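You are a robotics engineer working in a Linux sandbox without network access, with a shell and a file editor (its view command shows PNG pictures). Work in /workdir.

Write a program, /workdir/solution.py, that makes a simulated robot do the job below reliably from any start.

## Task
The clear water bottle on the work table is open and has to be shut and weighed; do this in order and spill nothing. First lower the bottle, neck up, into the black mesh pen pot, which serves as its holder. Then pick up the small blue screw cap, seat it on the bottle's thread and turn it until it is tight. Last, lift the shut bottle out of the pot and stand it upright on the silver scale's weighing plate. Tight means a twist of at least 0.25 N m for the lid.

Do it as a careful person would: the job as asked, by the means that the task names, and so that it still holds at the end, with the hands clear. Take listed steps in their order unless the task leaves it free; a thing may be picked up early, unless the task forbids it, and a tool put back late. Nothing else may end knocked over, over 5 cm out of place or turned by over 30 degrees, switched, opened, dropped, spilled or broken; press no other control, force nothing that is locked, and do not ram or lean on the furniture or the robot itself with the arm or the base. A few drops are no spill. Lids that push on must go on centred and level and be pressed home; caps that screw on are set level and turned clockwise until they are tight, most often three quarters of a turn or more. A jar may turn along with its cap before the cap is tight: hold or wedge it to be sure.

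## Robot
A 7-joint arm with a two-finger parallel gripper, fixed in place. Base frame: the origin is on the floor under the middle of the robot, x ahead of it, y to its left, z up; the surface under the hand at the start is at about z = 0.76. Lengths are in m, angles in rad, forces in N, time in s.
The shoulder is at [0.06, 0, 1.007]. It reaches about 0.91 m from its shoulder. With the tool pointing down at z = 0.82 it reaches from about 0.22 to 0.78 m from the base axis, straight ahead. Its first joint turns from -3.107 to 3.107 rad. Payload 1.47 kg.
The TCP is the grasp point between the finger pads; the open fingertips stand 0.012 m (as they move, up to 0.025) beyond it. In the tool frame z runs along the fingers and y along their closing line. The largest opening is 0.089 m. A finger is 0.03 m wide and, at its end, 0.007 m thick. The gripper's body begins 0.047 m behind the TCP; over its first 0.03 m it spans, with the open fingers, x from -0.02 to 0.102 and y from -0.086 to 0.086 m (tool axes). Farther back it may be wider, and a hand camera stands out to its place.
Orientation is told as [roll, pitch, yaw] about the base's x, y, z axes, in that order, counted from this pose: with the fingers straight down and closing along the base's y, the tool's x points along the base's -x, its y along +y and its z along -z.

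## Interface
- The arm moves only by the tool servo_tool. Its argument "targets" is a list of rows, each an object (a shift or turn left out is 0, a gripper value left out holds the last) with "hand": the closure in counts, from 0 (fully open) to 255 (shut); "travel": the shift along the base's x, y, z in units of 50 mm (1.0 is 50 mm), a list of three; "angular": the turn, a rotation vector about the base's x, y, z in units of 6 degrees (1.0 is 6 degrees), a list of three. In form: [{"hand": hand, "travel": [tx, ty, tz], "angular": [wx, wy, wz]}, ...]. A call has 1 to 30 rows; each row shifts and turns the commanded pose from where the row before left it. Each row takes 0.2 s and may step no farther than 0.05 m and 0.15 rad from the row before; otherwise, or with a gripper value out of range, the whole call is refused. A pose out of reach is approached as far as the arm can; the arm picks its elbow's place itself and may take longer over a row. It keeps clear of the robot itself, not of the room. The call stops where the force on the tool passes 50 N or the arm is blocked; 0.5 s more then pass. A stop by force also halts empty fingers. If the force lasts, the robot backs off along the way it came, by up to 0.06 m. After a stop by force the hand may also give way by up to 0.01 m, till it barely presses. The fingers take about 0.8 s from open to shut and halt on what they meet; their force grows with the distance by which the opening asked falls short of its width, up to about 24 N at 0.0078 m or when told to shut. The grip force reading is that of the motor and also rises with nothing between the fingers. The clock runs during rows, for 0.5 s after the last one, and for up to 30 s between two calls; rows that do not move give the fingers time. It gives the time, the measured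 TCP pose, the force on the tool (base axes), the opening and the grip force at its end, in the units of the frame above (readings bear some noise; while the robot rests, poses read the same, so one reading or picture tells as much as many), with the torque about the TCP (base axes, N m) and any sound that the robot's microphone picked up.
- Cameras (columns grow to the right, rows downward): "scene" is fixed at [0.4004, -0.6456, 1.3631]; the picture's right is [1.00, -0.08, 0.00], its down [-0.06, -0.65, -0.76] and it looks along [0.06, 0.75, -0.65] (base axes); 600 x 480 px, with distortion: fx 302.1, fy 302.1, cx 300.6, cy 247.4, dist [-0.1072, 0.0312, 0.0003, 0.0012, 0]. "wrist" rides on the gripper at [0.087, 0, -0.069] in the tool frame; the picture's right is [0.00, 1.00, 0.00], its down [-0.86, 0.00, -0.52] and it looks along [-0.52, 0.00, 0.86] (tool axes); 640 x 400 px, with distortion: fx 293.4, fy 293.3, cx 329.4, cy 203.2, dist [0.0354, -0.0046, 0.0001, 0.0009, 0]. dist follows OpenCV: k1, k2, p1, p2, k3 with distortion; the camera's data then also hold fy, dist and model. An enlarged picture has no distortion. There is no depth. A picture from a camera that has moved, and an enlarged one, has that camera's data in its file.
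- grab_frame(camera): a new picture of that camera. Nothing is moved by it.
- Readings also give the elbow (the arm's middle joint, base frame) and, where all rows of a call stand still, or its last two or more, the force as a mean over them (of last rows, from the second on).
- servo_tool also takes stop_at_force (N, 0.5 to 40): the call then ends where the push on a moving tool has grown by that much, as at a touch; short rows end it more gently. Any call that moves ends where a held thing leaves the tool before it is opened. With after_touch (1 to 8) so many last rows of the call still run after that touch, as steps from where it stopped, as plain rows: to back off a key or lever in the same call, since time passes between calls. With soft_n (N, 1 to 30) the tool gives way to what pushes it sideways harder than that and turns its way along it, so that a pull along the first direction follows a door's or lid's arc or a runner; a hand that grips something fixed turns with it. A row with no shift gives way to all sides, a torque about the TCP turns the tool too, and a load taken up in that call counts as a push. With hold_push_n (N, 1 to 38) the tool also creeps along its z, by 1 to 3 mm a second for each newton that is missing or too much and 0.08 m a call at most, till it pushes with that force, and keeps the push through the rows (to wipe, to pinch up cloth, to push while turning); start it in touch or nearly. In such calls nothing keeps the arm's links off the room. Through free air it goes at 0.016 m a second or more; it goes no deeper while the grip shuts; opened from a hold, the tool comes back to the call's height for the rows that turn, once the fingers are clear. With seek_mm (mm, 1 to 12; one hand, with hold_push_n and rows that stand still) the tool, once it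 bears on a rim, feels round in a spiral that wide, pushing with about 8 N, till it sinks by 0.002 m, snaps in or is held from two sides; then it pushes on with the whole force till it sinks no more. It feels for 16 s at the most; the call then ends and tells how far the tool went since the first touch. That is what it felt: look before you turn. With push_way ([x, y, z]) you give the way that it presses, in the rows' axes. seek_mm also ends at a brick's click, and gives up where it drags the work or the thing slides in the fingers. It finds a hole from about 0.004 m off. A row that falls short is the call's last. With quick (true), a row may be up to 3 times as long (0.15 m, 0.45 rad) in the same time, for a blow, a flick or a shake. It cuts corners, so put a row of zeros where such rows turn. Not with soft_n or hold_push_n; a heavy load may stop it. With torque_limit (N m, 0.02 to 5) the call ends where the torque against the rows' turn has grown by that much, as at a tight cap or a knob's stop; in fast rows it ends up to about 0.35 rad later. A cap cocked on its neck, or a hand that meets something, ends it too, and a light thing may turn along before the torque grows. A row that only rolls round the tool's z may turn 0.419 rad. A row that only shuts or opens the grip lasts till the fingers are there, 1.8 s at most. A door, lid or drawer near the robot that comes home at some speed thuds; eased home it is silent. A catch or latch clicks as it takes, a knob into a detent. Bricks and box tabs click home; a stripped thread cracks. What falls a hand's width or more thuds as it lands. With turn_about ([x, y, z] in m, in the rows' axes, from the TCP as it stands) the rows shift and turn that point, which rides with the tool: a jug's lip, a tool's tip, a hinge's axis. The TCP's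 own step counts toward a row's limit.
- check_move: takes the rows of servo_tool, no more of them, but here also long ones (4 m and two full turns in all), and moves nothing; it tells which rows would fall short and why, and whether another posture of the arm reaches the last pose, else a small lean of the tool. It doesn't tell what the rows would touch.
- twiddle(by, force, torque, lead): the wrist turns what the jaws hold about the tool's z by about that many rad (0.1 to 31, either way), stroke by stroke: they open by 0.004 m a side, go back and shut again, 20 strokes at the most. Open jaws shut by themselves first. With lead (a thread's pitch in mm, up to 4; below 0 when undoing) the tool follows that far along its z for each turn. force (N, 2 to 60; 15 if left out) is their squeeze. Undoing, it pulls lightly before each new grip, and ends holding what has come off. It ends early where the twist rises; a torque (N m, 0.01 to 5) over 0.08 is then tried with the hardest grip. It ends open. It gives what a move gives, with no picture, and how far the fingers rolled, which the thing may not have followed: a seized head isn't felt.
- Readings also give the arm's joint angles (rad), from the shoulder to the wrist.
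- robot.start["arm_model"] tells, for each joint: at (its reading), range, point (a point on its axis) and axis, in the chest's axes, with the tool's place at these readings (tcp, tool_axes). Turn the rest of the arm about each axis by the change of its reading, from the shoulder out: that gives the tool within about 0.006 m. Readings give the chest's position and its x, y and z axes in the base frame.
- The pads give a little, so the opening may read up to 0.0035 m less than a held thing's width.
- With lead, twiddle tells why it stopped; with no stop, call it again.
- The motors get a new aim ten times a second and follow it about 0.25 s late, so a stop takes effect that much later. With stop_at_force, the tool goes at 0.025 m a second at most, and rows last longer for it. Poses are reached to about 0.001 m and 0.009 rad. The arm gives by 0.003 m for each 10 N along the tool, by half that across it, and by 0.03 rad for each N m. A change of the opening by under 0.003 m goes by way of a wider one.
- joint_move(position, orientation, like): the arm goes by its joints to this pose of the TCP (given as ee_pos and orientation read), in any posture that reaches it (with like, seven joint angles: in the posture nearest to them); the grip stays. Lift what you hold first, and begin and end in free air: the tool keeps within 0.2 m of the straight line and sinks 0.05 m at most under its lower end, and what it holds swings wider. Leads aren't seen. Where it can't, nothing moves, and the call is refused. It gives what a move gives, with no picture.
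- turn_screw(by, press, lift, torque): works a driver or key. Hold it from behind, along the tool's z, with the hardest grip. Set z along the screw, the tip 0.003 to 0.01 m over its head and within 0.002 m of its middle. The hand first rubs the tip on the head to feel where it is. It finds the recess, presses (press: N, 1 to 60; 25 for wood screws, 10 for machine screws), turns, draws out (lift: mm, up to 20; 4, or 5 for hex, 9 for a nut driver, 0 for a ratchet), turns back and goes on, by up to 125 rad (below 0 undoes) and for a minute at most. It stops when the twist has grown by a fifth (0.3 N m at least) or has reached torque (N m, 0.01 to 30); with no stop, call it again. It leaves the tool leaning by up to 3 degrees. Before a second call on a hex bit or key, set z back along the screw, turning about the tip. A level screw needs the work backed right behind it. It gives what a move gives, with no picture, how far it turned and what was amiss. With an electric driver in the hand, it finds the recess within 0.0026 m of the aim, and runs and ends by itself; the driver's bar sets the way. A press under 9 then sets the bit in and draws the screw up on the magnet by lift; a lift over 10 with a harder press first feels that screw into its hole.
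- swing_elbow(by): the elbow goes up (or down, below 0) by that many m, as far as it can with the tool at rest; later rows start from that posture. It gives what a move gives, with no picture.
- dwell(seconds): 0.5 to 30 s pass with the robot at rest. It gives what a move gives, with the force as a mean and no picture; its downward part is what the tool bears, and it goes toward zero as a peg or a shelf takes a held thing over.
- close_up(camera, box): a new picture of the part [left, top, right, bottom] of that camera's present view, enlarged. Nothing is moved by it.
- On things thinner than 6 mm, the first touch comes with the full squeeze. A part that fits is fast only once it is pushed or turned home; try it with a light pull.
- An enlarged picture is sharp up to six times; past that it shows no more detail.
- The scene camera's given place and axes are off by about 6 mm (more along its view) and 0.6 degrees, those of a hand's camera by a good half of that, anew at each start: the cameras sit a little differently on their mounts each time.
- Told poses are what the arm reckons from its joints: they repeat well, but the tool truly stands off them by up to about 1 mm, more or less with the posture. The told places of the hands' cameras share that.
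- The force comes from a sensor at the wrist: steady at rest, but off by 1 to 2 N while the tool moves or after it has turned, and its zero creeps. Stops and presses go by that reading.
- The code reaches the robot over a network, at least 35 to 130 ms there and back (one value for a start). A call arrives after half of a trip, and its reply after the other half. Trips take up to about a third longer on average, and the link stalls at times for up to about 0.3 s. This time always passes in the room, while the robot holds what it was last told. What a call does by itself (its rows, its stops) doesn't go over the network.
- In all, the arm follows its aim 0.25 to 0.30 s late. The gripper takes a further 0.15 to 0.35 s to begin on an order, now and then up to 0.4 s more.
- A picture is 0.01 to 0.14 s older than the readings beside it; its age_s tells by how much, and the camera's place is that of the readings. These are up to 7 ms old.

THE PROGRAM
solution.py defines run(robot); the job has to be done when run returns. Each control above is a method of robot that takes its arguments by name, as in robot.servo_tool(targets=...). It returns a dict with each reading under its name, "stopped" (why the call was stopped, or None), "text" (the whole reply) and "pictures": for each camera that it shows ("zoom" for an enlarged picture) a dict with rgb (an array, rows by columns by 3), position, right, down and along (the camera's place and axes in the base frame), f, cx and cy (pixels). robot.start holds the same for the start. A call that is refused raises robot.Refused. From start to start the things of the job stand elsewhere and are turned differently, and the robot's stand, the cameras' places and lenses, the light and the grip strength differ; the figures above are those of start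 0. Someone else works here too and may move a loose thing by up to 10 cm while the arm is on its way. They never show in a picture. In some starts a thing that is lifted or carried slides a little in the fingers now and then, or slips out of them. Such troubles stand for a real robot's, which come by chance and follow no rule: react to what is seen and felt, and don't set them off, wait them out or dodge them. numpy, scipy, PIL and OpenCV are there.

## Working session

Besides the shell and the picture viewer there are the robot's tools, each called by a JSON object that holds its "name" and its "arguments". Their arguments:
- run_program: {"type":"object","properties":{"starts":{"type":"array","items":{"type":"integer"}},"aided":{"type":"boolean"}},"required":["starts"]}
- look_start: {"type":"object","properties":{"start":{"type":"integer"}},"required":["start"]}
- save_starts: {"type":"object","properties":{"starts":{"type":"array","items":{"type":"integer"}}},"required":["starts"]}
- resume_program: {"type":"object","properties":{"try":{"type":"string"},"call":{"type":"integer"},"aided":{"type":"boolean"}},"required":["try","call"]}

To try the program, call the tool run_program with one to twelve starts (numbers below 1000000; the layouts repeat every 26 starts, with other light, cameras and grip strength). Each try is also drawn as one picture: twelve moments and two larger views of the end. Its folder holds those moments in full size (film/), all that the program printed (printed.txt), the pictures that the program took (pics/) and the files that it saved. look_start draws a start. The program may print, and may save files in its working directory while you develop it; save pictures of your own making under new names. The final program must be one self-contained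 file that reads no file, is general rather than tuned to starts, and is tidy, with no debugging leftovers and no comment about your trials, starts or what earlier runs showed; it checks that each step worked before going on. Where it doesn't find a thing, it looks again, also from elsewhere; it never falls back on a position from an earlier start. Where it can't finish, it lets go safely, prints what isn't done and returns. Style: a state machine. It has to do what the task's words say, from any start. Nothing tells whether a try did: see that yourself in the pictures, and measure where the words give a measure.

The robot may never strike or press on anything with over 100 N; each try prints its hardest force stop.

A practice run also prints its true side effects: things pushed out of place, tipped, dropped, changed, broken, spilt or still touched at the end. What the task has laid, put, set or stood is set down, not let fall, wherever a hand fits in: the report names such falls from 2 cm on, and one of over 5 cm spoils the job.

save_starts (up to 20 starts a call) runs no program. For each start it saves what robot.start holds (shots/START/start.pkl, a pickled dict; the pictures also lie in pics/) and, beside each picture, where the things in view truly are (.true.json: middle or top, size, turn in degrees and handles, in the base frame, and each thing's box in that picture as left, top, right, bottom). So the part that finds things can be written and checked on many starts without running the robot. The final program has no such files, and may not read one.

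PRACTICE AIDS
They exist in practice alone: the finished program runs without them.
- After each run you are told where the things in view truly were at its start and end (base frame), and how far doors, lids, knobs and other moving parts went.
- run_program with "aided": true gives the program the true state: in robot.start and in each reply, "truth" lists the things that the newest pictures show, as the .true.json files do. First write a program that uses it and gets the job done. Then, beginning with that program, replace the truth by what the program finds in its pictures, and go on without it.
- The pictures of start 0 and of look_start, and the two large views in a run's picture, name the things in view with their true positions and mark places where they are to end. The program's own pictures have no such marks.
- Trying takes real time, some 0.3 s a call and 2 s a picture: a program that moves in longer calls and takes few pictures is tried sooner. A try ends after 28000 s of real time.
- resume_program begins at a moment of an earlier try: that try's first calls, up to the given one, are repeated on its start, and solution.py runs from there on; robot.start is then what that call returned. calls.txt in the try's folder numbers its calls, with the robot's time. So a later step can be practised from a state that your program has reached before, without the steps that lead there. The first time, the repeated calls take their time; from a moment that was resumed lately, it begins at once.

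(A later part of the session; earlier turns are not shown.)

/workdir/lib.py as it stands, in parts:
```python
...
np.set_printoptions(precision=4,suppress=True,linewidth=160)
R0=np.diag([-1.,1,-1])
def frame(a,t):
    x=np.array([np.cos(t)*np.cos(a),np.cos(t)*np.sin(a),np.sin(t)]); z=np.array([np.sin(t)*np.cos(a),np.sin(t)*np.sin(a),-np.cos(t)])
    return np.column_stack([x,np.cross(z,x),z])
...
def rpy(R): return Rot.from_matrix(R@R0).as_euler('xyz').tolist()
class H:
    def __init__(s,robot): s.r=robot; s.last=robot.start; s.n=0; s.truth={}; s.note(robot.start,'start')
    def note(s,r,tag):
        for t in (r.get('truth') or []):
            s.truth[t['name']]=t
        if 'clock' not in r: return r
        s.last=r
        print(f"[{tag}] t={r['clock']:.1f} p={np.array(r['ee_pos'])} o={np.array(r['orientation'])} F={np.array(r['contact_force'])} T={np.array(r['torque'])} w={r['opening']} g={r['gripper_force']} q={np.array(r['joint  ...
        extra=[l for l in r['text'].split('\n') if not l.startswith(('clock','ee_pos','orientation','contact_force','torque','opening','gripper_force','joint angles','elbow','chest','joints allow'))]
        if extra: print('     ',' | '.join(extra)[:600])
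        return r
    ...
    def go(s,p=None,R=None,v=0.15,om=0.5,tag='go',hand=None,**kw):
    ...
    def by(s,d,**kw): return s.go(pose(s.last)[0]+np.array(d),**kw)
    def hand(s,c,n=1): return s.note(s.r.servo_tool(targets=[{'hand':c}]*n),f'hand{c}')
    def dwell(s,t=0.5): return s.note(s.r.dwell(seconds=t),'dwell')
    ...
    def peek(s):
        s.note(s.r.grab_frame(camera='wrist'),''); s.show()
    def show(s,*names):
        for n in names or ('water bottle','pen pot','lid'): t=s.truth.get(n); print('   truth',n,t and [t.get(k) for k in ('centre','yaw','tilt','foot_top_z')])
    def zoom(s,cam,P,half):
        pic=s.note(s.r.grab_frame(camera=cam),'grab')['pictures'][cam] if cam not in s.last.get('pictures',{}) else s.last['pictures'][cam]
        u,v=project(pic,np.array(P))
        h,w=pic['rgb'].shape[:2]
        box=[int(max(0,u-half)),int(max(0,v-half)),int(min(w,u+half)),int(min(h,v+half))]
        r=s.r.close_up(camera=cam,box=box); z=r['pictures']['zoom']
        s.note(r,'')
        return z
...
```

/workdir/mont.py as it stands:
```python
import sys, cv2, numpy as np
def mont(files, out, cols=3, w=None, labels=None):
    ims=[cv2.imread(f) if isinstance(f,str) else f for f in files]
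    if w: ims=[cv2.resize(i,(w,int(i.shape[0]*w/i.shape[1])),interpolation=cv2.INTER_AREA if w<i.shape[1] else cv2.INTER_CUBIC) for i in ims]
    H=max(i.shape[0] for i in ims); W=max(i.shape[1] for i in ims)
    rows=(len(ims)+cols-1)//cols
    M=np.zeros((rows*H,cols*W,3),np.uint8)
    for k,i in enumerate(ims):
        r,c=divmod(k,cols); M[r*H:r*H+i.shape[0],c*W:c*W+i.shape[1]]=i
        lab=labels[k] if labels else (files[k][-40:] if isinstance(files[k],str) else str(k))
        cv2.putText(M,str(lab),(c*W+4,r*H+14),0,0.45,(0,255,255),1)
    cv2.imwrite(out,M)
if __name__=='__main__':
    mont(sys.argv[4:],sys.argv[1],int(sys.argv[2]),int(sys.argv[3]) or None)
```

```bash
cd /workdir; grep -v -e "pen pot" runs/006_start0/printed.txt | sed 's/ q=\[[^]]*\]//; s/stop=None//; s/truth //' | cut -c1-200 | head -75; tail -32 runs/006_start0/calls.txt | tr '\n' ';'; python3 mont.py v/m1.png 3 560 runs/006_start0/pics/*zoom.png
```

```text
[start] t=0.0 p=[ 0.306  -0.3474  1.202 ] o=[0. 0. 0.] F=[0. 0. 0.] T=[0. 0. 0.] w=0.0887 g=0.0 
[jm] t=3.2 p=[0.5279 0.0339 1.0596] o=[ 0.002  0.347 -3.072] F=[ 0.2 -0.2  0.3] T=[0.04 0.02 0.  ] w=0.0887 g=0.0 
[go] t=5.1 p=[0.5242 0.0317 0.9724] o=[ 0.     0.347 -3.072] F=[ 0.3 -0.2  0.3] T=[0.04 0.04 0.  ] w=0.0541 g=0.0 
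[go] t=5.9 p=[0.5242 0.0328 0.9722] o=[ 0.     0.347 -3.072] F=[ 0.2 -0.2  0.4] T=[0.04 0.03 0.  ] w=0.0541 g=0.2 
[hand255] t=8.2 p=[0.5235 0.0328 0.9725] o=[ 0.     0.351 -3.071] F=[ 0.3 -0.7  0.8] T=[0.07 0.04 0.02] w=0.0269 g=23.4 
      mean force: [0.29, -0.48, 0.61]
   water bottle [[0.528, 0.033, 0.867], -120.0, 0, [0.76, 0.973]]
   lid [[0.255, -0.1, 0.766], -90.0, 0, [0.76, 0.773]]
[go] t=9.3 p=[0.5232 0.0327 0.9809] o=[ 0.002  0.347 -3.072] F=[-0.4 -0.3 -4.3] T=[0.05 0.01 0.  ] w=0.0269 g=24.5 
   water bottle [[0.528, 0.033, 0.876], -120.0, 0, [0.769, 0.983]]
   lid [[0.255, -0.1, 0.766], -90.0, 0, [0.76, 0.773]]
[go] t=11.4 p=[0.5232 0.0329 1.0926] o=[ 0.002  0.349 -3.072] F=[ 0.3 -0.4 -3.6] T=[0.08 0.07 0.01] w=0.0269 g=24.4 
[dwell] t=12.4 p=[0.5233 0.0329 1.0922] o=[ 0.002  0.349 -3.072] F=[ 0.3 -0.1 -3.7] T=[ 0.03  0.07 -0.01] w=0.0269 g=24.0 
      mean force: [0.32, -0.25, -3.73]
   water bottle [[0.528, 0.033, 0.986], -120.0, 0, [0.879, 1.093]]
   lid [[0.255, -0.1, 0.766], -90.0, 0, [0.76, 0.773]]
[go] t=15.4 p=[ 0.6244 -0.1103  1.0925] o=[-0.003  0.353  2.953] F=[ 0.1 -0.2 -3.7] T=[0.04 0.06 0.  ] w=0.0269 g=23.7 
[go] t=16.2 p=[ 0.6243 -0.11    1.092 ] o=[-0.003  0.351  2.944] F=[ 0.1 -0.2 -3.8] T=[0.05 0.05 0.  ] w=0.0269 g=23.7 
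   water bottle [[0.63, -0.11, 0.986], -136.0, 1, [0.879, 1.093]]
   lid [[0.255, -0.1, 0.766], -90.0, 0, [0.76, 0.773]]
[go] t=22.1 p=[ 0.6239 -0.1099  0.9766] o=[-0.005  0.351  2.944] F=[ 0.3  0.1 -1.8] T=[0.02 0.01 0.01] w=0.0269 g=23.6 stop=stopped in row 21: the force on the tool changed by as much as was asked; th
      stopped in row 21: the force on the tool changed by as much as was asked; the commanded pose now lies on the row's line, as far along as the tool got
[dwell] t=23.2 p=[ 0.6239 -0.1099  0.9766] o=[-0.005  0.351  2.944] F=[ 0.3  0.  -2.5] T=[0.02 0.   0.02] w=0.0269 g=24.0 
      mean force: [0.29, 0.04, -2.1]
   water bottle [[0.629, -0.11, 0.871], -136.0, 0, [0.764, 0.977]]
   lid [[0.255, -0.1, 0.766], -90.0, 0, [0.76, 0.773]]
[hand100] t=24.7 p=[ 0.6239 -0.1099  0.9767] o=[-0.005  0.351  2.944] F=[ 0.1 -0.2  0.1] T=[0.02 0.01 0.02] w=0.0544 g=0.0 
      mean force: [0.15, -0.09, -0.69]
[go] t=25.7 p=[ 0.6233 -0.1098  1.0367] o=[-0.005  0.351  2.944] F=[ 0.1  0.1 -0.1] T=[-0.02  0.   -0.01] w=0.0544 g=0.1 
   water bottle [[0.629, -0.11, 0.87], -136.0, 0, [0.764, 0.977]]
   lid [[0.255, -0.1, 0.766], -90.0, 0, [0.76, 0.773]]
[go] t=28.4 p=[ 0.3352 -0.0998  1.0393] o=[0.005 0.002 2.67 ] F=[ 0.   0.1 -0.2] T=[-0.01 -0.01  0.  ] w=0.0544 g=0.0 
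[go] t=30.6 p=[ 0.2556 -0.1     0.8299] o=[-0.004 -0.008  2.67 ] F=[ 0.  -0.2  0. ] T=[ 0.02 -0.01  0.01] w=0.0544 g=0.0 
[go] t=32.2 p=[ 0.2547 -0.0996  0.7879] o=[0.002 0.002 2.663] F=[ 0.2  0.  -0.1] T=[-0.01  0.02  0.01] w=0.0544 g=0.0 
[go] t=33.0 p=[ 0.2555 -0.1005  0.787 ] o=[0.002 0.002 2.672] F=[ 0.3  0.1 -0.3] T=[-0.01  0.02  0.  ] w=0.0544 g=0.1 
[hand255] t=35.0 p=[ 0.2557 -0.1004  0.7871] o=[0.002 0.002 2.672] F=[ 0.1 -0.1  0. ] T=[0.02 0.01 0.01] w=0.0316 g=23.7 
      mean force: [0.01, -0.02, -0.05]
[go] t=36.5 p=[ 0.2552 -0.1001  0.8167] o=[0.004 0.002 2.672] F=[ 0.1 -0.2 -0.2] T=[0.03 0.   0.  ] w=0.0316 g=23.6 
   water bottle [[0.629, -0.11, 0.87], -136.0, 0, [0.764, 0.977]]
   lid [[0.255, -0.1, 0.796], -90.0, 0, [0.79, 0.803]]
[go] t=38.8 p=[ 0.3351 -0.1003  1.0402] o=[0.002 0.002 2.672] F=[ 0.1 -0.1 -0.2] T=[ 0.01 -0.01  0.  ] w=0.0316 g=23.4 
[go] t=44.8 p=[ 0.6291 -0.1097  1.04  ] o=[-0.005  0.    -0.937] F=[ 0.  -0.2 -0.2] T=[ 0.02 -0.02  0.02] w=0.0316 g=23.1 
[go] t=46.4 p=[ 0.6287 -0.1102  1.0164] o=[ 0.008  0.    -0.93 ] F=[-0.3  0.  -0.5] T=[ 0.   -0.06  0.  ] w=0.0316 g=23.8 
[go] t=48.0 p=[ 0.6288 -0.11    1.0137] o=[-0.003 -0.002 -0.93 ] F=[ 0.  -0.2 -0.2] T=[0.03 0.   0.01] w=0.0316 g=23.9 
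   water bottle [[0.629, -0.11, 0.87], -136.0, 0, [0.764, 0.977]]
   lid [[0.629, -0.111, 0.994], 64.0, 0, [0.987, 1.0]]
[go] t=50.9 p=[ 0.6291 -0.1103  0.9973] o=[-0.002  0.    -0.93 ] F=[0.  0.  0.3] T=[ 0.01 -0.02  0.  ] w=0.0316 g=24.3 stop=stopped in row 10: the force on the tool changed by as much as was asked; th
      stopped in row 10: the force on the tool changed by as much as was asked; the commanded pose now lies on the row's line, as far along as the tool got
[dwell] t=52.0 p=[ 0.6292 -0.1102  0.9973] o=[-0.002  0.    -0.93 ] F=[-0.1  0.1  0.1] T=[ 0.   -0.01  0.  ] w=0.0316 g=24.0 
      mean force: [0.01, -0.02, 0.18]
   water bottle [[0.629, -0.111, 0.871], -136.0, 0, [0.764, 0.977]]
   lid [[0.63, -0.111, 0.977], 64.0, 0, [0.97, 0.984]]
[turn] t=53.4 p=[ 0.6297 -0.1099  0.997 ] o=[-0.002 -0.003 -1.333] F=[-0.9  0.2  8.9] T=[0.   0.05 0.01] w=0.0316 g=24.3 
   water bottle [[0.63, -0.111, 0.87], -138.0, 0, [0.764, 0.977]]
   lid [[0.63, -0.111, 0.977], 41.0, 0, [0.97, 0.983]]
[turn] t=54.5 p=[ 0.6301 -0.1103  0.9967] o=[ 0.    -0.003 -1.731] F=[-0.6  0.5  9. ] T=[-0.01  0.    0.01] w=0.0316 g=24.7 
   water bottle [[0.63, -0.111, 0.87], -138.0, 0, [0.764, 0.977]]
   lid [[0.63, -0.111, 0.976], 18.0, 0, [0.97, 0.983]]
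[turn] t=55.6 p=[ 0.6301 -0.1105  0.9963] o=[ 0.004  0.003 -2.124] F=[-0.1  0.1  9.5] T=[-0.1  -0.03  0.01] w=0.0316 g=23.5 
   water bottle [[0.63, -0.111, 0.87], -138.0, 0, [0.764, 0.977]]
   lid [[0.63, -0.111, 0.976], -4.0, 0, [0.97, 0.983]]
[turn] t=56.6 p=[ 0.6303 -0.1106  0.996 ] o=[ 0.005  0.007 -2.529] F=[-0.2 -0.2  8.6] T=[-0.18  0.03  0.02] w=0.0316 g=23.1 
   water bottle [[0.63, -0.111, 0.87], -138.0, 0, [0.764, 0.977]]
   lid [[0.63, -0.111, 0.976], -28.0, 0, [0.969, 0.983]]
[turn] t=57.8 p=[ 0.63   -0.1111  0.9958] o=[ 0.004  0.011 -2.918] F=[-0.2 -0.1  8.6] T=[-0.2   0.01  0.03] w=0.0316 g=23.1 
   water bottle [[0.63, -0.111, 0.87], -139.0, 0, [0.764, 0.977]]
   lid [[0.63, -0.111, 0.976], -50.0, 0, [0.969, 0.982]]
[turn] t=58.9 p=[ 0.6299 -0.1112  0.9956] o=[0.    0.011 2.96 ] F=[-0.2 -0.5  9.3] T=[-0.21  0.12  0.01] w=0.0316 g=24.0 
   water bottle [[0.629, -0.111, 0.87], -139.0, 0, [0.764, 0.977]]
   lid [[0.63, -0.111, 0.975], -73.0, 0, [0.969, 0.982]]
[turn] t=60.0 p=[ 0.6302 -0.1112  0.9953] o=[0.    0.007 2.562] F=[-0.3 -1.   9.3] T=[-0.25  0.13  0.03] w=0.0316 g=23.9 
   water bottle [[0.63, -0.111, 0.87], -139.0, 0, [0.764, 0.977]]
   lid [[0.63, -0.111, 0.975], -96.0, 0, [0.969, 0.982]]
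[turn] t=61.1 p=[ 0.6299 -0.1115  0.9949] o=[-0.004  0.007  2.166] F=[-0.3 -0.3  9.2] T=[-0.14  0.07  0.03] w=0.0316 g=23.9 
   water bottle [[0.63, -0.111, 0.87], -139.0, 0, [0.764, 0.977]]
36 48.2 s grab_frame;37 48.3 s close_up;38 50.9 s servo_tool;39 52.0 s dwell;40 52.0 s grab_frame;41 52.1 s close_up;42 53.4 s servo_tool;43 53.5 s grab_frame;44 54.5 s servo_tool;45 54.5 s grab_frame;46 55.6 s servo_tool;47 55.6 s grab_frame;48 56.6 s servo_tool;49 56.7 s grab_frame;50 57.8 s servo_tool;51 57.9 s grab_frame;52 58.9 s servo_tool;53 59.0 s grab_frame;54 60.0 s servo_tool;55 60.0 s grab_frame;56 61.1 s servo_tool;57 61.1 s grab_frame;58 62.1 s servo_tool;59 62.2 s grab_frame;60 63.2 s servo_tool;61 63.3 s grab_frame;62 64.3 s servo_tool;63 64.3 s grab_frame;64 65.3 s servo_tool;65 65.4 s grab_frame;66 65.5 s grab_frame;67 65.5 s close_up;
```

View /workdir/v/m1.png

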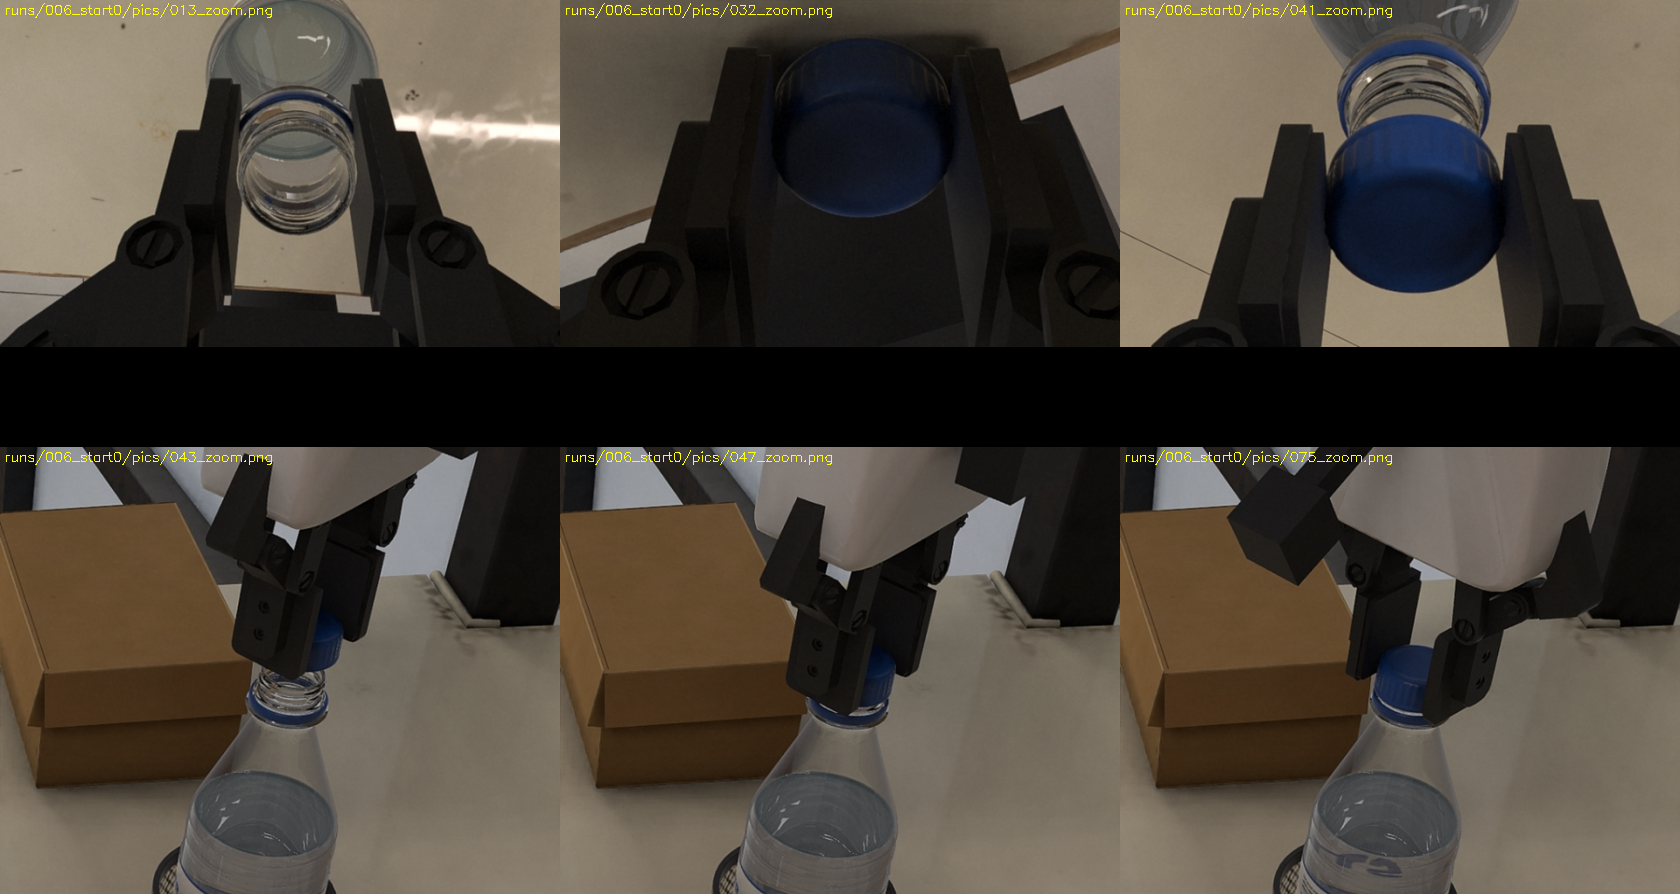

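```bash
cd /workdir; python3 - <<'E'
s=open('lib.py').read()
s=s.replace("""        for n in names or ('water bottle','pen pot','lid'): t=s.truth.get(n); print('   truth',n,t and [t.get(k) for k in ('centre','yaw','tilt','foot_top_z')])""","""        print('   TRUE',' ; '.join(f"{n[-6:]} {t['centre']} y{t['yaw']} t{t['tilt']}" for n in names or ('water bottle','pen pot','lid') for t in [s.truth.get(n)] if t))""")
s=s.replace(""" q={np.array(r['joint angles'])} stop={r['stopped']}")""",""" "+(f"q={np.round(r['joint angles'],2)} " if s.verbose else '')+('STOP' if r['stopped'] else ''))""")
s=s.replace("class H:\n","class H:\n    verbose=False\n")
open('lib.py','w').write(s)
E
cat > e4.py <<'E'
def run(robot):
    h=H(robot)
    for f in (15,20,25,30,34,38):
        h.note(robot.servo_tool(targets=[{}]*4,hold_push_n=f),f'push{f}')
        h.note(robot.servo_tool(targets=[{'angular':[0,0,-0.35]}]*3,hold_push_n=f),'turn'); h.peek()
    for k in range(2):
        h.note(robot.servo_tool(targets=[{'angular':[0,0,-0.35]}]*3,hold_push_n=f),'turn'); h.peek()
    h.dwell()
    h.zoom('scene',[.63,-.11,0.98],40)
E
cat lib.py e4.py > solution.py
```

```text
(no output)
```

{"name": "resume_program", "arguments": {"try": "006_start0", "call": 62, "aided": true}}

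```text
start 0: the program ran to its end; ended at 84 s after 25 calls; force stops 0; side effects: water is still touched; picture: runs/007_start0/film.png
truly, at the start (base frame, m): water bottle middle [0.528, 0.033, 0.866], turned -120.0 degrees; pen pot middle [0.628, -0.111, 0.809], turned -57.0 degrees; kitchen scale pan top [0.343, -0.38, 0.778], turned -90.0 degrees; kitchen scale middle [0.325, -0.38, 0.769], turned -90.0 degrees; kitchen scale tare button middle [0.239, -0.435, 0.779], slid to -0.0 (shut 0.0, open 0.002)
truly, at the end (base frame, m): water bottle middle [0.634, -0.112, 0.87], turned -156.0 degrees; pen pot middle [0.629, -0.111, 0.809], turned -59.0 degrees; kitchen scale pan top [0.343, -0.38, 0.778], turned -90.0 degrees; lid middle [0.634, -0.113, 0.974], turned 153.0 degrees; kraft box right lid flap middle [0.634, 0.087, 0.827], turned to 77.0 degrees (shut 90.0, open 0.0); kraft box right lip tab middle [0.588, 0.092, 0.821], turned to 90.0 degrees (shut 90.0, open 0.0); kraft box right side wall middle [0.635, 0.094, 0.801], turned to 90.0 degrees (shut 90.0, open 0.0); kraft box right front flap middle [0.62, 0.095, 0.801], turned to 90.0 degrees (shut 90.0, open 0.0); kraft box right back flap middle [0.675, 0.096, 0.802], turned to 94.0 degrees (shut 90.0, open 0.0); kraft box lid middle [0.634, 0.18, 0.843], turned to 90.6 degrees (shut 90.0, open 0.0); kraft box lid lip middle [0.572, 0.18, 0.824], turned to 79.0 degrees (shut 90.0, open 0.0); kraft box front wall middle [0.578, 0.18, 0.801], turned to 90.5 degrees (shut 90.0, open 0.0); kraft box left lid flap middle [0.634, 0.272, 0.827], turned to 77.0 degrees (shut 90.0, open 0.0); kitchen scale middle [0.325, -0.38, 0.769], turned -90.0 degrees
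truly, parts that move: kitchen scale tare button slides from 0 (shut) to 2 (open) mm: -0 at the start, -0 to -0 on the way, -0 at the end; kraft box right lid flap turns from 90 (shut) to 0 (open) degrees: 77 at the start, 77 to 77 on the way, 77 at the end; kraft box lid lip turns from 90 (shut) to 0 (open) degrees: 79 at the start, 79 to 79 on the way, 79 at the end; kraft box lid turns from 90 (shut) to 0 (open) degrees: 90.6 at the start, 90.6 to 90.6 on the way, 90.6 at the end; kraft box right side wall turns from 90 (shut) to 0 (open) degrees: 90 at the start, 90 to 90 on the way, 90 at the end; kraft box front wall turns from 90 (shut) to 0 (open) degrees: 90.5 at the start, 90.5 to 90.5 on the way, 90.5 at the end; kraft box left lid flap turns from 90 (shut) to 0 (open) degrees: 77 at the start, 77 to 77 on the way, 77 at the end; kraft box right lip tab turns from 90 (shut) to 0 (open) degrees: 90 at the start, 90 to 90 on the way, 90 at the end
.3 19. ] T=[-0.04  0.05  0.13] w=0.0316 g=24.5 
   TRUE bottle [0.632, -0.11, 0.87] y-149.0 t0 ; en pot [0.628, -0.111, 0.809] y-58.0 t0 ; lid [0.633, -0.11, 0.974] y161.0 t0
[push25] t=71.1 p=[ 0.6318 -0.1112  0.9938] o=[-0.017 -0.014  0.754] F=[-0.9  0.8 24.2] T=[0.01 0.07 0.03] w=0.0316 g=24.4 
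      mean force: [-0.86, 0.62, 23.26]
[turn] t=72.3 p=[ 0.6319 -0.1111  0.9905] o=[-0.019 -0.011  0.646] F=[-0.4  0.5 20.9] T=[0.05 0.07 0.17] w=0.0316 g=23.5 
   TRUE bottle [0.633, -0.11, 0.87] y-151.0 t0 ; en pot [0.629, -0.111, 0.809] y-58.0 t0 ; lid [0.633, -0.111, 0.974] y158.0 t0
[push30] t=73.8 p=[ 0.6327 -0.1117  0.9892] o=[-0.023 -0.017  0.64 ] F=[-1.4  1.4 28.2] T=[0.1  0.07 0.  ] w=0.0316 g=23.7 
      mean force: [-1.3, 1.23, 26.86]
[turn] t=75.0 p=[ 0.6323 -0.1114  0.985 ] o=[-0.017 -0.023  0.541] F=[-1.   0.8 24.9] T=[0.08 0.09 0.15] w=0.0313 g=23.9 
   TRUE bottle [0.633, -0.11, 0.87] y-152.0 t0 ; en pot [0.629, -0.111, 0.809] y-58.0 t0 ; lid [0.634, -0.111, 0.974] y157.0 t0
[push34] t=76.4 p=[ 0.6331 -0.1116  0.9803] o=[-0.021 -0.025  0.532] F=[-1.5  1.1 28.4] T=[ 0.13  0.03 -0.01] w=0.0313 g=23.7 
      mean force: [-1.51, 1.12, 28.64]
[turn] t=77.7 p=[ 0.6331 -0.1116  0.9751] o=[-0.016 -0.023  0.429] F=[-1.1  1.1 28.2] T=[0.12 0.   0.16] w=0.0308 g=23.9 
   TRUE bottle [0.633, -0.111, 0.87] y-152.0 t0 ; en pot [0.629, -0.111, 0.809] y-58.0 t0 ; lid [0.634, -0.111, 0.974] y156.0 t0
[push38] t=79.1 p=[ 0.6332 -0.1116  0.9664] o=[-0.009 -0.024  0.424] F=[-2.   1.2 30.8] T=[0.31 0.09 0.03] w=0.0313 g=23.9 
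      mean force: [-2.12, 1.39, 29.53]
[turn] t=80.4 p=[ 0.6338 -0.113   0.9623] o=[-0.016 -0.026  0.319] F=[-2.   0.3 32.9] T=[0.05 0.18 0.22] w=0.0308 g=23.6 
   TRUE bottle [0.634, -0.112, 0.868] y-153.0 t1 ; en pot [0.629, -0.111, 0.809] y-59.0 t0 ; lid [0.634, -0.113, 0.972] y155.0 t1
[turn] t=81.7 p=[ 0.6343 -0.1143  0.9606] o=[-0.015 -0.028  0.208] F=[-2.5 -0.3 36.4] T=[0.04 0.18 0.11] w=0.0313 g=24.4 
   TRUE bottle [0.634, -0.112, 0.869] y-154.0 t1 ; en pot [0.629, -0.111, 0.809] y-59.0 t0 ; lid [0.635, -0.114, 0.972] y155.0 t1
[turn] t=83.0 p=[ 0.6345 -0.1131  0.956 ] o=[-0.014 -0.028  0.099] F=[-1.3 -0.4 32.9] T=[0.05 0.01 0.22] w=0.0355 g=24.0 
   TRUE bottle [0.634, -0.112, 0.87] y-156.0 t1 ; en pot [0.629, -0.111, 0.809] y-59.0 t0 ; lid [0.634, -0.113, 0.973] y153.0 t1
[dwell] t=84.1 p=[ 0.6344 -0.1131  0.9561] o=[-0.014 -0.028  0.094] F=[-1.3  0.2 32.5] T=[ 0.05 -0.01  0.08] w=0.0355 g=23.6 
      mean force: [-1.29, 0.23, 32.55]
```

```bash
cd /workdir; cut -c1-200 runs/007_start0/printed.txt | head -12; ls runs/007_start0/pics | tail -3
```

```text
[start] t=64.3 p=[ 0.6297 -0.1108  0.994 ] o=[-0.009 -0.002  0.974] F=[-1.6  0.  10.1] T=[0.07 0.26 0.09] w=0.0316 g=23.8 
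[push15] t=65.7 p=[ 0.6302 -0.111   0.9939] o=[-0.01  -0.004  0.97 ] F=[-1.4  0.1 14.3] T=[0.04 0.17 0.03] w=0.0316 g=24.0 
      mean force: [-1.46, 0.15, 13.18]
[turn] t=66.9 p=[ 0.6306 -0.1111  0.9939] o=[-0.012 -0.005  0.866] F=[-0.6  0.3 15.2] T=[0.05 0.07 0.09] w=0.0316 g=24.0 
   TRUE bottle [0.631, -0.11, 0.87] y-145.0 t0 ; en pot [0.628, -0.111, 0.809] y-57.0 t0 ; lid [0.632, -0.11, 0.974] y167.0 t0
[push20] t=68.4 p=[ 0.6315 -0.1115  0.9939] o=[-0.013 -0.008  0.864] F=[-1.7  1.  20.9] T=[0.08 0.19 0.03] w=0.0316 g=23.3 
      mean force: [-1.22, 0.7, 18.55]
[turn] t=69.6 p=[ 0.6314 -0.111   0.9939] o=[-0.017 -0.01   0.759] F=[-0.1  0.3 19. ] T=[-0.04  0.05  0.13] w=0.0316 g=24.5 
   TRUE bottle [0.632, -0.11, 0.87] y-149.0 t0 ; en pot [0.628, -0.111, 0.809] y-58.0 t0 ; lid [0.633, -0.11, 0.974] y161.0 t0
[push25] t=71.1 p=[ 0.6318 -0.1112  0.9938] o=[-0.017 -0.014  0.754] F=[-0.9  0.8 24.2] T=[0.01 0.07 0.03] w=0.0316 g=24.4 
      mean force: [-0.86, 0.62, 23.26]
[turn] t=72.3 p=[ 0.6319 -0.1111  0.9905] o=[-0.019 -0.011  0.646] F=[-0.4  0.5 20.9] T=[0.05 0.07 0.17] w=0.0316 g=23.5 
099_scene.png
100_zoom.json
100_zoom.png
```

```bash
cd /workdir; cat > e5.py <<'E'
def run(robot):
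    h=H(robot); Z=np.array([0,0,1.])
    h.by([0,0,0.002]); h.peek()
    h.note(robot.twiddle(by=1.0,force=60,torque=0.3,lead=3),'twiddle'); h.peek()
    h.hand(100); h.by([0,0,0.03]); h.peek()
    N=np.array(h.truth['lid']['centre'])*[1,1,0]
    F=frame(0.3,0)
    h.go(N+Z*1.015,F); h.hand(195); h.go(N+Z*1.012,F); h.go(N+Z*1.012,F)
    h.go(N+Z*0.99,v=0.01,stop_at_force=3); h.zoom('scene',N+Z*0.98,30); h.zoom('wrist',N+Z*0.98,70)
    for f in (10,20,30,38):
        h.note(robot.servo_tool(targets=[{}]*5,hold_push_n=f),f'push{f}')
        h.note(robot.servo_tool(targets=[{'angular':[0,0,-0.35]}]*4,hold_push_n=f),'turn'); h.peek()
    for lim in (0.15,0.2,0.25,0.3):
        h.note(robot.servo_tool(targets=[{}]*5,hold_push_n=f),f'push{f}')
        h.note(robot.servo_tool(targets=[{'angular':[0,0,-0.35]}]*8,hold_push_n=f,torque_limit=lim),f'turn{lim}'); h.peek()
    h.zoom('scene',N+Z*0.98,30)
    h.by([0,0,0.03],v=0.02); h.peek()
E
cat lib.py e5.py > solution.py
```

```text
(no output)
```

{"name": "resume_program", "arguments": {"try": "006_start0", "call": 62, "aided": true}}

```text
start 0: the program ran to its end; ended at 99 s after 44 calls; force stops 0; side effects: water/cap is still touched; picture: runs/008_start0/film.png
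truly, at the start (base frame, m): water bottle middle [0.528, 0.033, 0.866], turned -120.0 degrees; pen pot middle [0.628, -0.111, 0.809], turned -57.0 degrees; kitchen scale pan top [0.343, -0.38, 0.778], turned -90.0 degrees; kitchen scale middle [0.325, -0.38, 0.769], turned -90.0 degrees; kitchen scale tare button middle [0.239, -0.435, 0.779], slid to -0.0 (shut 0.0, open 0.002)
truly, at the end (base frame, m): water bottle middle [0.631, -0.111, 0.87], turned 161.0 degrees; pen pot middle [0.628, -0.111, 0.809], turned -58.0 degrees; kitchen scale pan top [0.343, -0.38, 0.778], turned -90.0 degrees; lid middle [0.631, -0.111, 0.974], turned 115.0 degrees; kraft box right lid flap middle [0.634, 0.087, 0.827], turned to 77.0 degrees (shut 90.0, open 0.0); kraft box right lip tab middle [0.588, 0.092, 0.821], turned to 90.0 degrees (shut 90.0, open 0.0); kraft box right side wall middle [0.635, 0.094, 0.801], turned to 90.0 degrees (shut 90.0, open 0.0); kraft box right back flap middle [0.675, 0.096, 0.802], turned to 94.0 degrees (shut 90.0, open 0.0); kraft box lid middle [0.634, 0.18, 0.843], turned to 90.6 degrees (shut 90.0, open 0.0); kraft box lid lip middle [0.572, 0.18, 0.824], turned to 79.0 degrees (shut 90.0, open 0.0); kraft box front wall middle [0.578, 0.18, 0.801], turned to 90.5 degrees (shut 90.0, open 0.0); kraft box left lid flap middle [0.634, 0.272, 0.827], turned to 77.0 degrees (shut 90.0, open 0.0)
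truly, parts that move: kitchen scale tare button slides from 0 (shut) to 2 (open) mm: -0 at the start, -0 to -0 on the way, -0 at the end; kraft box right lid flap turns from 90 (shut) to 0 (open) degrees: 77 at the start, 77 to 77 on the way, 77 at the end; kraft box right side wall turns from 90 (shut) to 0 (open) degrees: 90 at the start, 90 to 90 on the way, 90 at the end; kraft box lid turns from 90 (shut) to 0 (open) degrees: 90.6 at the start, 90.6 to 90.6 on the way, 90.6 at the end; kraft box lid lip turns from 90 (shut) to 0 (open) degrees: 79 at the start, 79 to 79 on the way, 79 at the end; kraft box front wall turns from 90 (shut) to 0 (open) degrees: 90.5 at the start, 90.5 to 90.5 on the way, 90.5 at the end; kraft box left lid flap turns from 90 (shut) to 0 (open) degrees: 77 at the start, 77 to 77 on the way, 77 at the end; kraft box right lip tab turns from 90 (shut) to 0 (open) degrees: 90 at the start, 90 to 90 on the way, 90 at the end
0.0 m and 0.035 rad)
   TRUE bottle [0.63, -0.111, 0.87] y161.0 t0 ; en pot [0.628, -0.111, 0.809] y-58.0 t0 ; lid [0.63, -0.111, 0.974] y115.0 t0
[push38] t=93.3 p=[ 0.6284 -0.1107  1.0048] o=[ 0.005 -0.023 -0.775] F=[ 0.4  0.3 31.1] T=[0.09 0.02 0.  ] w=0.0224 g=3.7 
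      out of reach, approached as far as the arm can: row 1 (row 1: joint 7 at its end (1 is at the shoulder); short by 0.0 m and 0.0 rad)
[turn0.2] t=94.1 p=[ 0.6284 -0.1107  1.0048] o=[ 0.005 -0.023 -0.775] F=[ 0.3  0.3 31.1] T=[0.1  0.01 0.  ] w=0.0224 g=3.2 
      out of reach, approached as far as the arm can: row 1 (row 1: joint 7 at its end (1 is at the shoulder); short by 0.0 m and 0.035 rad)
   TRUE bottle [0.63, -0.111, 0.87] y161.0 t0 ; en pot [0.628, -0.111, 0.809] y-58.0 t0 ; lid [0.63, -0.111, 0.974] y115.0 t0
[push38] t=95.0 p=[ 0.6284 -0.1108  1.0048] o=[ 0.005 -0.023 -0.775] F=[ 0.3  0.3 31.1] T=[0.09 0.02 0.  ] w=0.0224 g=3.3 
      out of reach, approached as far as the arm can: row 1 (row 1: joint 7 at its end (1 is at the shoulder); short by 0.0 m and 0.0 rad)
[turn0.25] t=95.8 p=[ 0.6284 -0.1108  1.0048] o=[ 0.005 -0.023 -0.775] F=[ 0.4  0.2 31.2] T=[0.11 0.04 0.  ] w=0.0224 g=2.6 
      out of reach, approached as far as the arm can: row 1 (row 1: joint 7 at its end (1 is at the shoulder); short by 0.0 m and 0.035 rad)
   TRUE bottle [0.63, -0.111, 0.87] y161.0 t0 ; en pot [0.628, -0.111, 0.809] y-58.0 t0 ; lid [0.63, -0.111, 0.974] y115.0 t0
[push38] t=96.7 p=[ 0.6284 -0.1108  1.0048] o=[ 0.005 -0.023 -0.775] F=[ 0.2  0.4 31.3] T=[0.08 0.02 0.  ] w=0.0224 g=2.8 
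      out of reach, approached as far as the arm can: row 1 (row 1: joint 7 at its end (1 is at the shoulder); short by 0.0 m and 0.0 rad)
[turn0.3] t=97.5 p=[ 0.6284 -0.1108  1.0048] o=[ 0.005 -0.023 -0.775] F=[ 0.4  0.4 31.1] T=[0.08 0.04 0.  ] w=0.0224 g=3.7 
      out of reach, approached as far as the arm can: row 1 (row 1: joint 7 at its end (1 is at the shoulder); short by 0.0 m and 0.035 rad)
   TRUE bottle [0.63, -0.111, 0.87] y161.0 t0 ; en pot [0.628, -0.111, 0.809] y-58.0 t0 ; lid [0.63, -0.111, 0.974] y115.0 t0
[go] t=98.5 p=[ 0.6293 -0.1112  1.0061] o=[ 0.005 -0.023 -0.775] F=[-0.3  0.5  2.6] T=[-0.01  0.05 -0.02] w=0.0207 g=0.0 
      out of reach, approached as far as the arm can: row 1 (row 1: joint 7 at its end (1 is at the shoulder); short by 0.018 m and 0.017 rad)
   TRUE bottle [0.631, -0.111, 0.87] y161.0 t0 ; en pot [0.628, -0.111, 0.809] y-58.0 t0 ; lid [0.631, -0.111, 0.974] y115.0 t0
```

```bash
cd /workdir; d=$(ls -d runs/* | tail -1); echo $d; cut -c1-260 $d/printed.txt; python3 mont.py v/m1.png 3 500 $d/pics/*zoom.png
```

```text
runs/008_start0
[start] t=64.3 p=[ 0.6297 -0.1108  0.994 ] o=[-0.009 -0.002  0.974] F=[-1.6  0.  10.1] T=[0.07 0.26 0.09] w=0.0316 g=23.8 
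[go] t=65.1 p=[ 0.6292 -0.1107  0.994 ] o=[-0.01  -0.002  0.972] F=[-0.6 -0.1  7.7] T=[0.03 0.2  0.05] w=0.0316 g=23.6 
   TRUE bottle [0.63, -0.11, 0.87] y-141.0 t0 ; en pot [0.628, -0.111, 0.809] y-57.0 t0 ; lid [0.63, -0.11, 0.974] y173.0 t0
[twiddle] t=71.4 p=[ 0.6286 -0.1101  0.9892] o=[ 0.002 -0.004 -0.026] F=[-0.2  0.2 -0.2] T=[-0.04 -0.04  0.  ] w=0.0476 g=0.0 
      mean force: [-0.05, 0.16, 1.4] | fingers rolled: 0.995 | strokes: 1
   TRUE bottle [0.631, -0.111, 0.87] y162.0 t0 ; en pot [0.628, -0.111, 0.809] y-58.0 t0 ; lid [0.631, -0.111, 0.974] y116.0 t0
[hand100] t=72.5 p=[ 0.6286 -0.1101  0.9892] o=[ 0.002 -0.004 -0.026] F=[-0.1  0.1 -0.1] T=[-0.02 -0.03  0.01] w=0.0536 g=0.2 
      mean force: [-0.19, 0.07, -0.21]
[go] t=73.3 p=[ 0.629  -0.1097  1.0185] o=[ 0.002 -0.004 -0.024] F=[-0.3 -0.1 -0.4] T=[ 0.01 -0.03  0.  ] w=0.0536 g=0.1 
   TRUE bottle [0.631, -0.111, 0.87] y162.0 t0 ; en pot [0.628, -0.111, 0.809] y-58.0 t0 ; lid [0.631, -0.111, 0.974] y116.0 t0
[go] t=76.0 p=[ 0.6302 -0.109   1.0177] o=[-0.004 -0.005 -0.751] F=[0.3 0.7 0.1] T=[-0.11  0.02  0.01] w=0.0536 g=0.0 
      out of reach, approached as far as the arm can: row 10 (row 10: joint 7 at its end (1 is at the shoulder); short by 0.0 m and 0.105 rad)
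[hand195] t=77.4 p=[ 0.6296 -0.1103  1.0181] o=[-0.004 -0.004 -0.749] F=[-0.2  0.  -0.2] T=[-0.01 -0.02  0.01] w=0.0207 g=0.1 
      mean force: [-0.22, -0.02, -0.24]
[go] t=78.2 p=[ 0.6296 -0.1103  1.0181] o=[-0.004 -0.004 -0.749] F=[-0.3 -0.1 -0.3] T=[ 0.01 -0.04  0.01] w=0.0207 g=0.1 
      out of reach, approached as far as the arm can: row 1 (row 1: joint 7 at its end (1 is at the shoulder); short by 0.0 m and 0.052 rad)
[go] t=79.0 p=[ 0.6297 -0.1103  1.0181] o=[-0.004 -0.004 -0.749] F=[-0.4  0.  -0.2] T=[-0.02 -0.05  0.01] w=0.0207 g=0.1 
      out of reach, approached as far as the arm can: row 1 (row 1: joint 7 at its end (1 is at the shoulder); short by 0.0 m and 0.052 rad)
[go] t=81.4 p=[ 0.6305 -0.1107  1.0059] o=[-0.004 -0.004 -0.749] F=[0.  0.4 0.6] T=[0.   0.01 0.01] w=0.0207 g=0.0 STOP
      stopped in row 10: the force on the tool changed by as much as was asked; the commanded pose now lies on the row's line, as far along as the tool got
[push10] t=83.3 p=[ 0.6303 -0.1111  1.0056] o=[-0.001 -0.009 -0.751] F=[-0.1  0.7  9.3] T=[0.04 0.   0.  ] w=0.0207 g=0.4 
      mean force: [-0.1, 0.91, 8.35]
[turn] t=84.1 p=[ 0.6301 -0.1111  1.0056] o=[-0.004 -0.009 -0.766] F=[-0.3  0.6 10.8] T=[ 0.1  -0.03  0.03] w=0.0207 g=0.2 
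      out of reach, approached as far as the arm can: row 1 (row 1: joint 7 at its end (1 is at the shoulder); short by 0.0 m and 0.017 rad)
   TRUE bottle [0.631, -0.111, 0.87] y161.0 t0 ; en pot [0.628, -0.111, 0.809] y-58.0 t0 ; lid [0.631, -0.111, 0.974] y115.0 t0
[push20] t=85.8 p=[ 0.6292 -0.1117  1.0053] o=[ 0.005 -0.012 -0.77 ] F=[ 0.2  1.  19.9] T=[0.07 0.   0.01] w=0.0216 g=2.0 
      mean force: [0.2, 1.06, 17.72]
[turn] t=86.6 p=[ 0.6291 -0.1112  1.0052] o=[ 0.005 -0.014 -0.77 ] F=[ 0.2  0.4 21.1] T=[0.07 0.   0.01] w=0.0216 g=2.3 
      out of reach, approached as far as the arm can: row 1 (row 1: joint 7 at its end (1 is at the shoulder); short by 0.0 m and 0.035 rad)
   TRUE bottle [0.631, -0.111, 0.87] y161.0 t0 ; en pot [0.628, -0.111, 0.809] y-58.0 t0 ; lid [0.631, -0.111, 0.974] y115.0 t0
[push30] t=88.3 p=[ 0.6287 -0.1111  1.0048] o=[ 0.005 -0.021 -0.773] F=[ 0.6  0.7 29.7] T=[0.12 0.05 0.01] w=0.0219 g=3.0 
      mean force: [0.45, 0.66, 27.85]
[turn] t=89.1 p=[ 0.6286 -0.1106  1.0048] o=[ 0.005 -0.024 -0.773] F=[ 0.4  0.1 31.1] T=[ 0.11  0.05 -0.01] w=0.0224 g=4.3 
      out of reach, approached as far as the arm can: row 1 (row 1: joint 7 at its end (1 is at the shoulder); short by 0.0 m and 0.035 rad)
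   TRUE bottle [0.631, -0.111, 0.87] y161.0 t0 ; en pot [0.628, -0.111, 0.809] y-58.0 t0 ; lid [0.63, -0.111, 0.974] y115.0 t0
[push38] t=90.0 p=[ 0.6284 -0.1107  1.0048] o=[ 0.005 -0.023 -0.773] F=[ 0.5  0.3 31.1] T=[0.11 0.02 0.01] w=0.0224 g=3.4 
      out of reach, approached as far as the arm can: row 1 (row 1: joint 7 at its end (1 is at the shoulder); short by 0.0 m and 0.0 rad)
[turn] t=90.8 p=[ 0.6284 -0.1107  1.0048] o=[ 0.007 -0.023 -0.773] F=[ 0.5  0.3 31.1] T=[0.1  0.02 0.  ] w=0.0224 g=3.2 
      out of reach, approached as far as the arm can: row 1 (row 1: joint 7 at its end (1 is at the shoulder); short by 0.0 m and 0.035 rad)
   TRUE bottle [0.63, -0.111, 0.87] y161.0 t0 ; en pot [0.628, -0.111, 0.809] y-58.0 t0 ; lid [0.63, -0.111, 0.974] y115.0 t0
[push38] t=91.6 p=[ 0.6284 -0.1107  1.0048] o=[ 0.007 -0.023 -0.775] F=[ 0.5  0.2 31. ] T=[0.13 0.03 0.  ] w=0.0224 g=3.3 
      out of reach, approached as far as the arm can: row 1 (row 1: joint 7 at its end (1 is at the shoulder); short by 0.0 m and 0.0 rad)
[turn0.15] t=92.5 p=[ 0.6284 -0.1107  1.0048] o=[ 0.005 -0.023 -0.775] F=[ 0.4  0.4 31. ] T=[ 0.09  0.02 -0.01] w=0.0224 g=2.8 
      out of reach, approached as far as the arm can: row 1 (row 1: joint 7 at its end (1 is at the shoulder); short by 0.0 m and 0.035 rad)
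   TRUE bottle [0.63, -0.111, 0.87] y161.0 t0 ; en pot [0.628, -0.111, 0.809] y-58.0 t0 ; lid [0.63, -0.111, 0.974] y115.0 t0
[push38] t=93.3 p=[ 0.6284 -0.1107  1.0048] o=[ 0.005 -0.023 -0.775] F=[ 0.4  0.3 31.1] T=[0.09 0.02 0.  ] w=0.0224 g=3.7 
      out of reach, approached as far as the arm can: row 1 (row 1: joint 7 at its end (1 is at the shoulder); short by 0.0 m and 0.0 rad)
[turn0.2] t=94.1 p=[ 0.6284 -0.1107  1.0048] o=[ 0.005 -0.023 -0.775] F=[ 0.3  0.3 31.1] T=[0.1  0.01 0.  ] w=0.0224 g=3.2 
      out of reach, approached as far as the arm can: row 1 (row 1: joint 7 at its end (1 is at the shoulder); short by 0.0 m and 0.035 rad)
   TRUE bottle [0.63, -0.111, 0.87] y161.0 t0 ; en pot [0.628, -0.111, 0.809] y-58.0 t0 ; lid [0.63, -0.111, 0.974] y115.0 t0
[push38] t=95.0 p=[ 0.6284 -0.1108  1.0048] o=[ 0.005 -0.023 -0.775] F=[ 0.3  0.3 31.1] T=[0.09 0.02 0.  ] w=0.0224 g=3.3 
      out of reach, approached as far as the arm can: row 1 (row 1: joint 7 at its end (1 is at the shoulder); short by 0.0 m and 0.0 rad)
[turn0.25] t=95.8 p=[ 0.6284 -0.1108  1.0048] o=[ 0.005 -0.023 -0.775] F=[ 0.4  0.2 31.2] T=[0.11 0.04 0.  ] w=0.0224 g=2.6 
      out of reach, approached as far as the arm can: row 1 (row 1: joint 7 at its end (1 is at the shoulder); short by 0.0 m and 0.035 rad)
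   TRUE bottle [0.63, -0.111, 0.87] y161.0 t0 ; en pot [0.628, -0.111, 0.809] y-58.0 t0 ; lid [0.63, -0.111, 0.974] y115.0 t0
[push38] t=96.7 p=[ 0.6284 -0.1108  1.0048] o=[ 0.005 -0.023 -0.775] F=[ 0.2  0.4 31.3] T=[0.08 0.02 0.  ] w=0.0224 g=2.8 
      out of reach, approached as far as the arm can: row 1 (row 1: joint 7 at its end (1 is at the shoulder); short by 0.0 m and 0.0 rad)
[turn0.3] t=97.5 p=[ 0.6284 -0.1108  1.0048] o=[ 0.005 -0.023 -0.775] F=[ 0.4  0.4 31.1] T=[0.08 0.04 0.  ] w=0.0224 g=3.7 
      out of reach, approached as far as the arm can: row 1 (row 1: joint 7 at its end (1 is at the shoulder); short by 0.0 m and 0.035 rad)
   TRUE bottle [0.63, -0.111, 0.87] y161.0 t0 ; en pot [0.628, -0.111, 0.809] y-58.0 t0 ; lid [0.63, -0.111, 0.974] y115.0 t0
[go] t=98.5 p=[ 0.6293 -0.1112  1.0061] o=[ 0.005 -0.023 -0.775] F=[-0.3  0.5  2.6] T=[-0.01  0.05 -0.02] w=0.0207 g=0.0 
      out of reach, approached as far as the arm can: row 1 (row 1: joint 7 at its end (1 is at the shoulder); short by 0.018 m and 0.017 rad)
   TRUE bottle [0.631, -0.111, 0.87] y161.0 t0 ; en pot [0.628, -0.111, 0.809] y-58.0 t0 ; lid [0.631, -0.111, 0.974] y115.0 t0
```

```bash
cd /workdir; python3 - <<'E'
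s=open('lib.py').read()
s=s.replace("R0=np.diag","_LOG=open('log.txt','w',buffering=1)\nimport builtins\ndef print(*a): builtins.print(*a,file=_LOG)\nR0=np.diag",1)
s=s.replace("""        if extra: print('     ',' | '.join(extra)[:600])""","""        extra=[e[:110] for e in extra if not e.startswith('mean force') or tag=='dwell']
        if extra: print('     ',' | '.join(extra))""")
open('lib.py','w').write(s)
E
cat > e5.py <<'E'
def run(robot):
    h=H(robot); Z=np.array([0,0,1.])
    h.by([0,0,0.002]); 
    h.hand(100); h.by([0,0,0.03]); h.peek()
    N=np.array(h.truth['lid']['centre'])*[1,1,0]
    F=frame(-0.2,0)
    h.go(N+Z*1.015,F,om=1); h.hand(195); h.go(N+Z*1.012,F); h.go(N+Z*1.012,F)
    h.go(N+Z*0.99,v=0.01,stop_at_force=3); h.zoom('scene',N+Z*0.98,30); h.zoom('wrist',N+Z*0.98,70)
    for f in (10,20,30,38):
        h.note(robot.servo_tool(targets=[{}]*5,hold_push_n=f),f'push{f}')
        h.note(robot.servo_tool(targets=[{'angular':[0,0,-0.35]}]*4,hold_push_n=f),'turn'); h.peek()
    for lim in (0.15,0.2,0.25,0.3):
        h.note(robot.servo_tool(targets=[{'angular':[0,0,-0.35]}]*8,hold_push_n=f,torque_limit=lim),f'turn{lim}'); h.peek(); h.dwell(1)
    h.zoom('scene',N+Z*0.98,30)
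    h.by([0,0,0.03],v=0.02); h.peek()
E
cat lib.py e5.py > solution.py
```

```text
(no output)
```

{"name": "resume_program", "arguments": {"try": "006_start0", "call": 62, "aided": true}}

```text
start 0: the program ran to its end; ended at 108 s after 41 calls; force stops 0; side effects: pen pot was pushed out of place; water/cap is still touched; picture: runs/009_start0/film.png
truly, at the start (base frame, m): water bottle middle [0.528, 0.033, 0.866], turned -120.0 degrees; pen pot middle [0.628, -0.111, 0.809], turned -57.0 degrees; kitchen scale pan top [0.343, -0.38, 0.778], turned -90.0 degrees; kitchen scale middle [0.325, -0.38, 0.769], turned -90.0 degrees; kitchen scale tare button middle [0.239, -0.435, 0.779], slid to -0.0 (shut 0.0, open 0.002)
truly, at the end (base frame, m): water bottle middle [0.65, -0.103, 0.872], turned 170.0 degrees; pen pot middle [0.648, -0.097, 0.81], turned -95.0 degrees; kitchen scale pan top [0.343, -0.38, 0.778], turned -90.0 degrees; lid middle [0.649, -0.108, 0.975], turned 111.0 degrees; kraft box right lid flap middle [0.634, 0.087, 0.827], turned to 77.0 degrees (shut 90.0, open 0.0); kraft box right lip tab middle [0.588, 0.092, 0.821], turned to 90.0 degrees (shut 90.0, open 0.0); kraft box right side wall middle [0.635, 0.094, 0.801], turned to 90.0 degrees (shut 90.0, open 0.0); kraft box right back flap middle [0.675, 0.096, 0.802], turned to 94.0 degrees (shut 90.0, open 0.0); kraft box lid middle [0.634, 0.18, 0.843], turned to 90.6 degrees (shut 90.0, open 0.0); kraft box lid lip middle [0.572, 0.18, 0.824], turned to 79.0 degrees (shut 90.0, open 0.0); kraft box front wall middle [0.578, 0.18, 0.801], turned to 90.5 degrees (shut 90.0, open 0.0); kraft box left lid flap middle [0.634, 0.272, 0.827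], turned to 77.0 degrees (shut 90.0, open 0.0)
truly, parts that move: kitchen scale tare button slides from 0 (shut) to 2 (open) mm: -0 at the start, -0 to -0 on the way, -0 at the end; kraft box right lid flap turns from 90 (shut) to 0 (open) degrees: 77 at the start, 77 to 77 on the way, 77 at the end; kraft box right side wall turns from 90 (shut) to 0 (open) degrees: 90 at the start, 90 to 90 on the way, 90 at the end; kraft box lid turns from 90 (shut) to 0 (open) degrees: 90.6 at the start, 90.6 to 90.6 on the way, 90.6 at the end; kraft box lid lip turns from 90 (shut) to 0 (open) degrees: 79 at the start, 79 to 79 on the way, 79 at the end; kraft box front wall turns from 90 (shut) to 0 (open) degrees: 90.5 at the start, 90.5 to 90.5 on the way, 90.5 at the end; kraft box left lid flap turns from 90 (shut) to 0 (open) degrees: 77 at the start, 77 to 77 on the way, 77 at the end; kraft box right lip tab turns from 90 (shut) to 0 (open) degrees: 90 at the start, 90 to 90 on the way, 90 at the end
```

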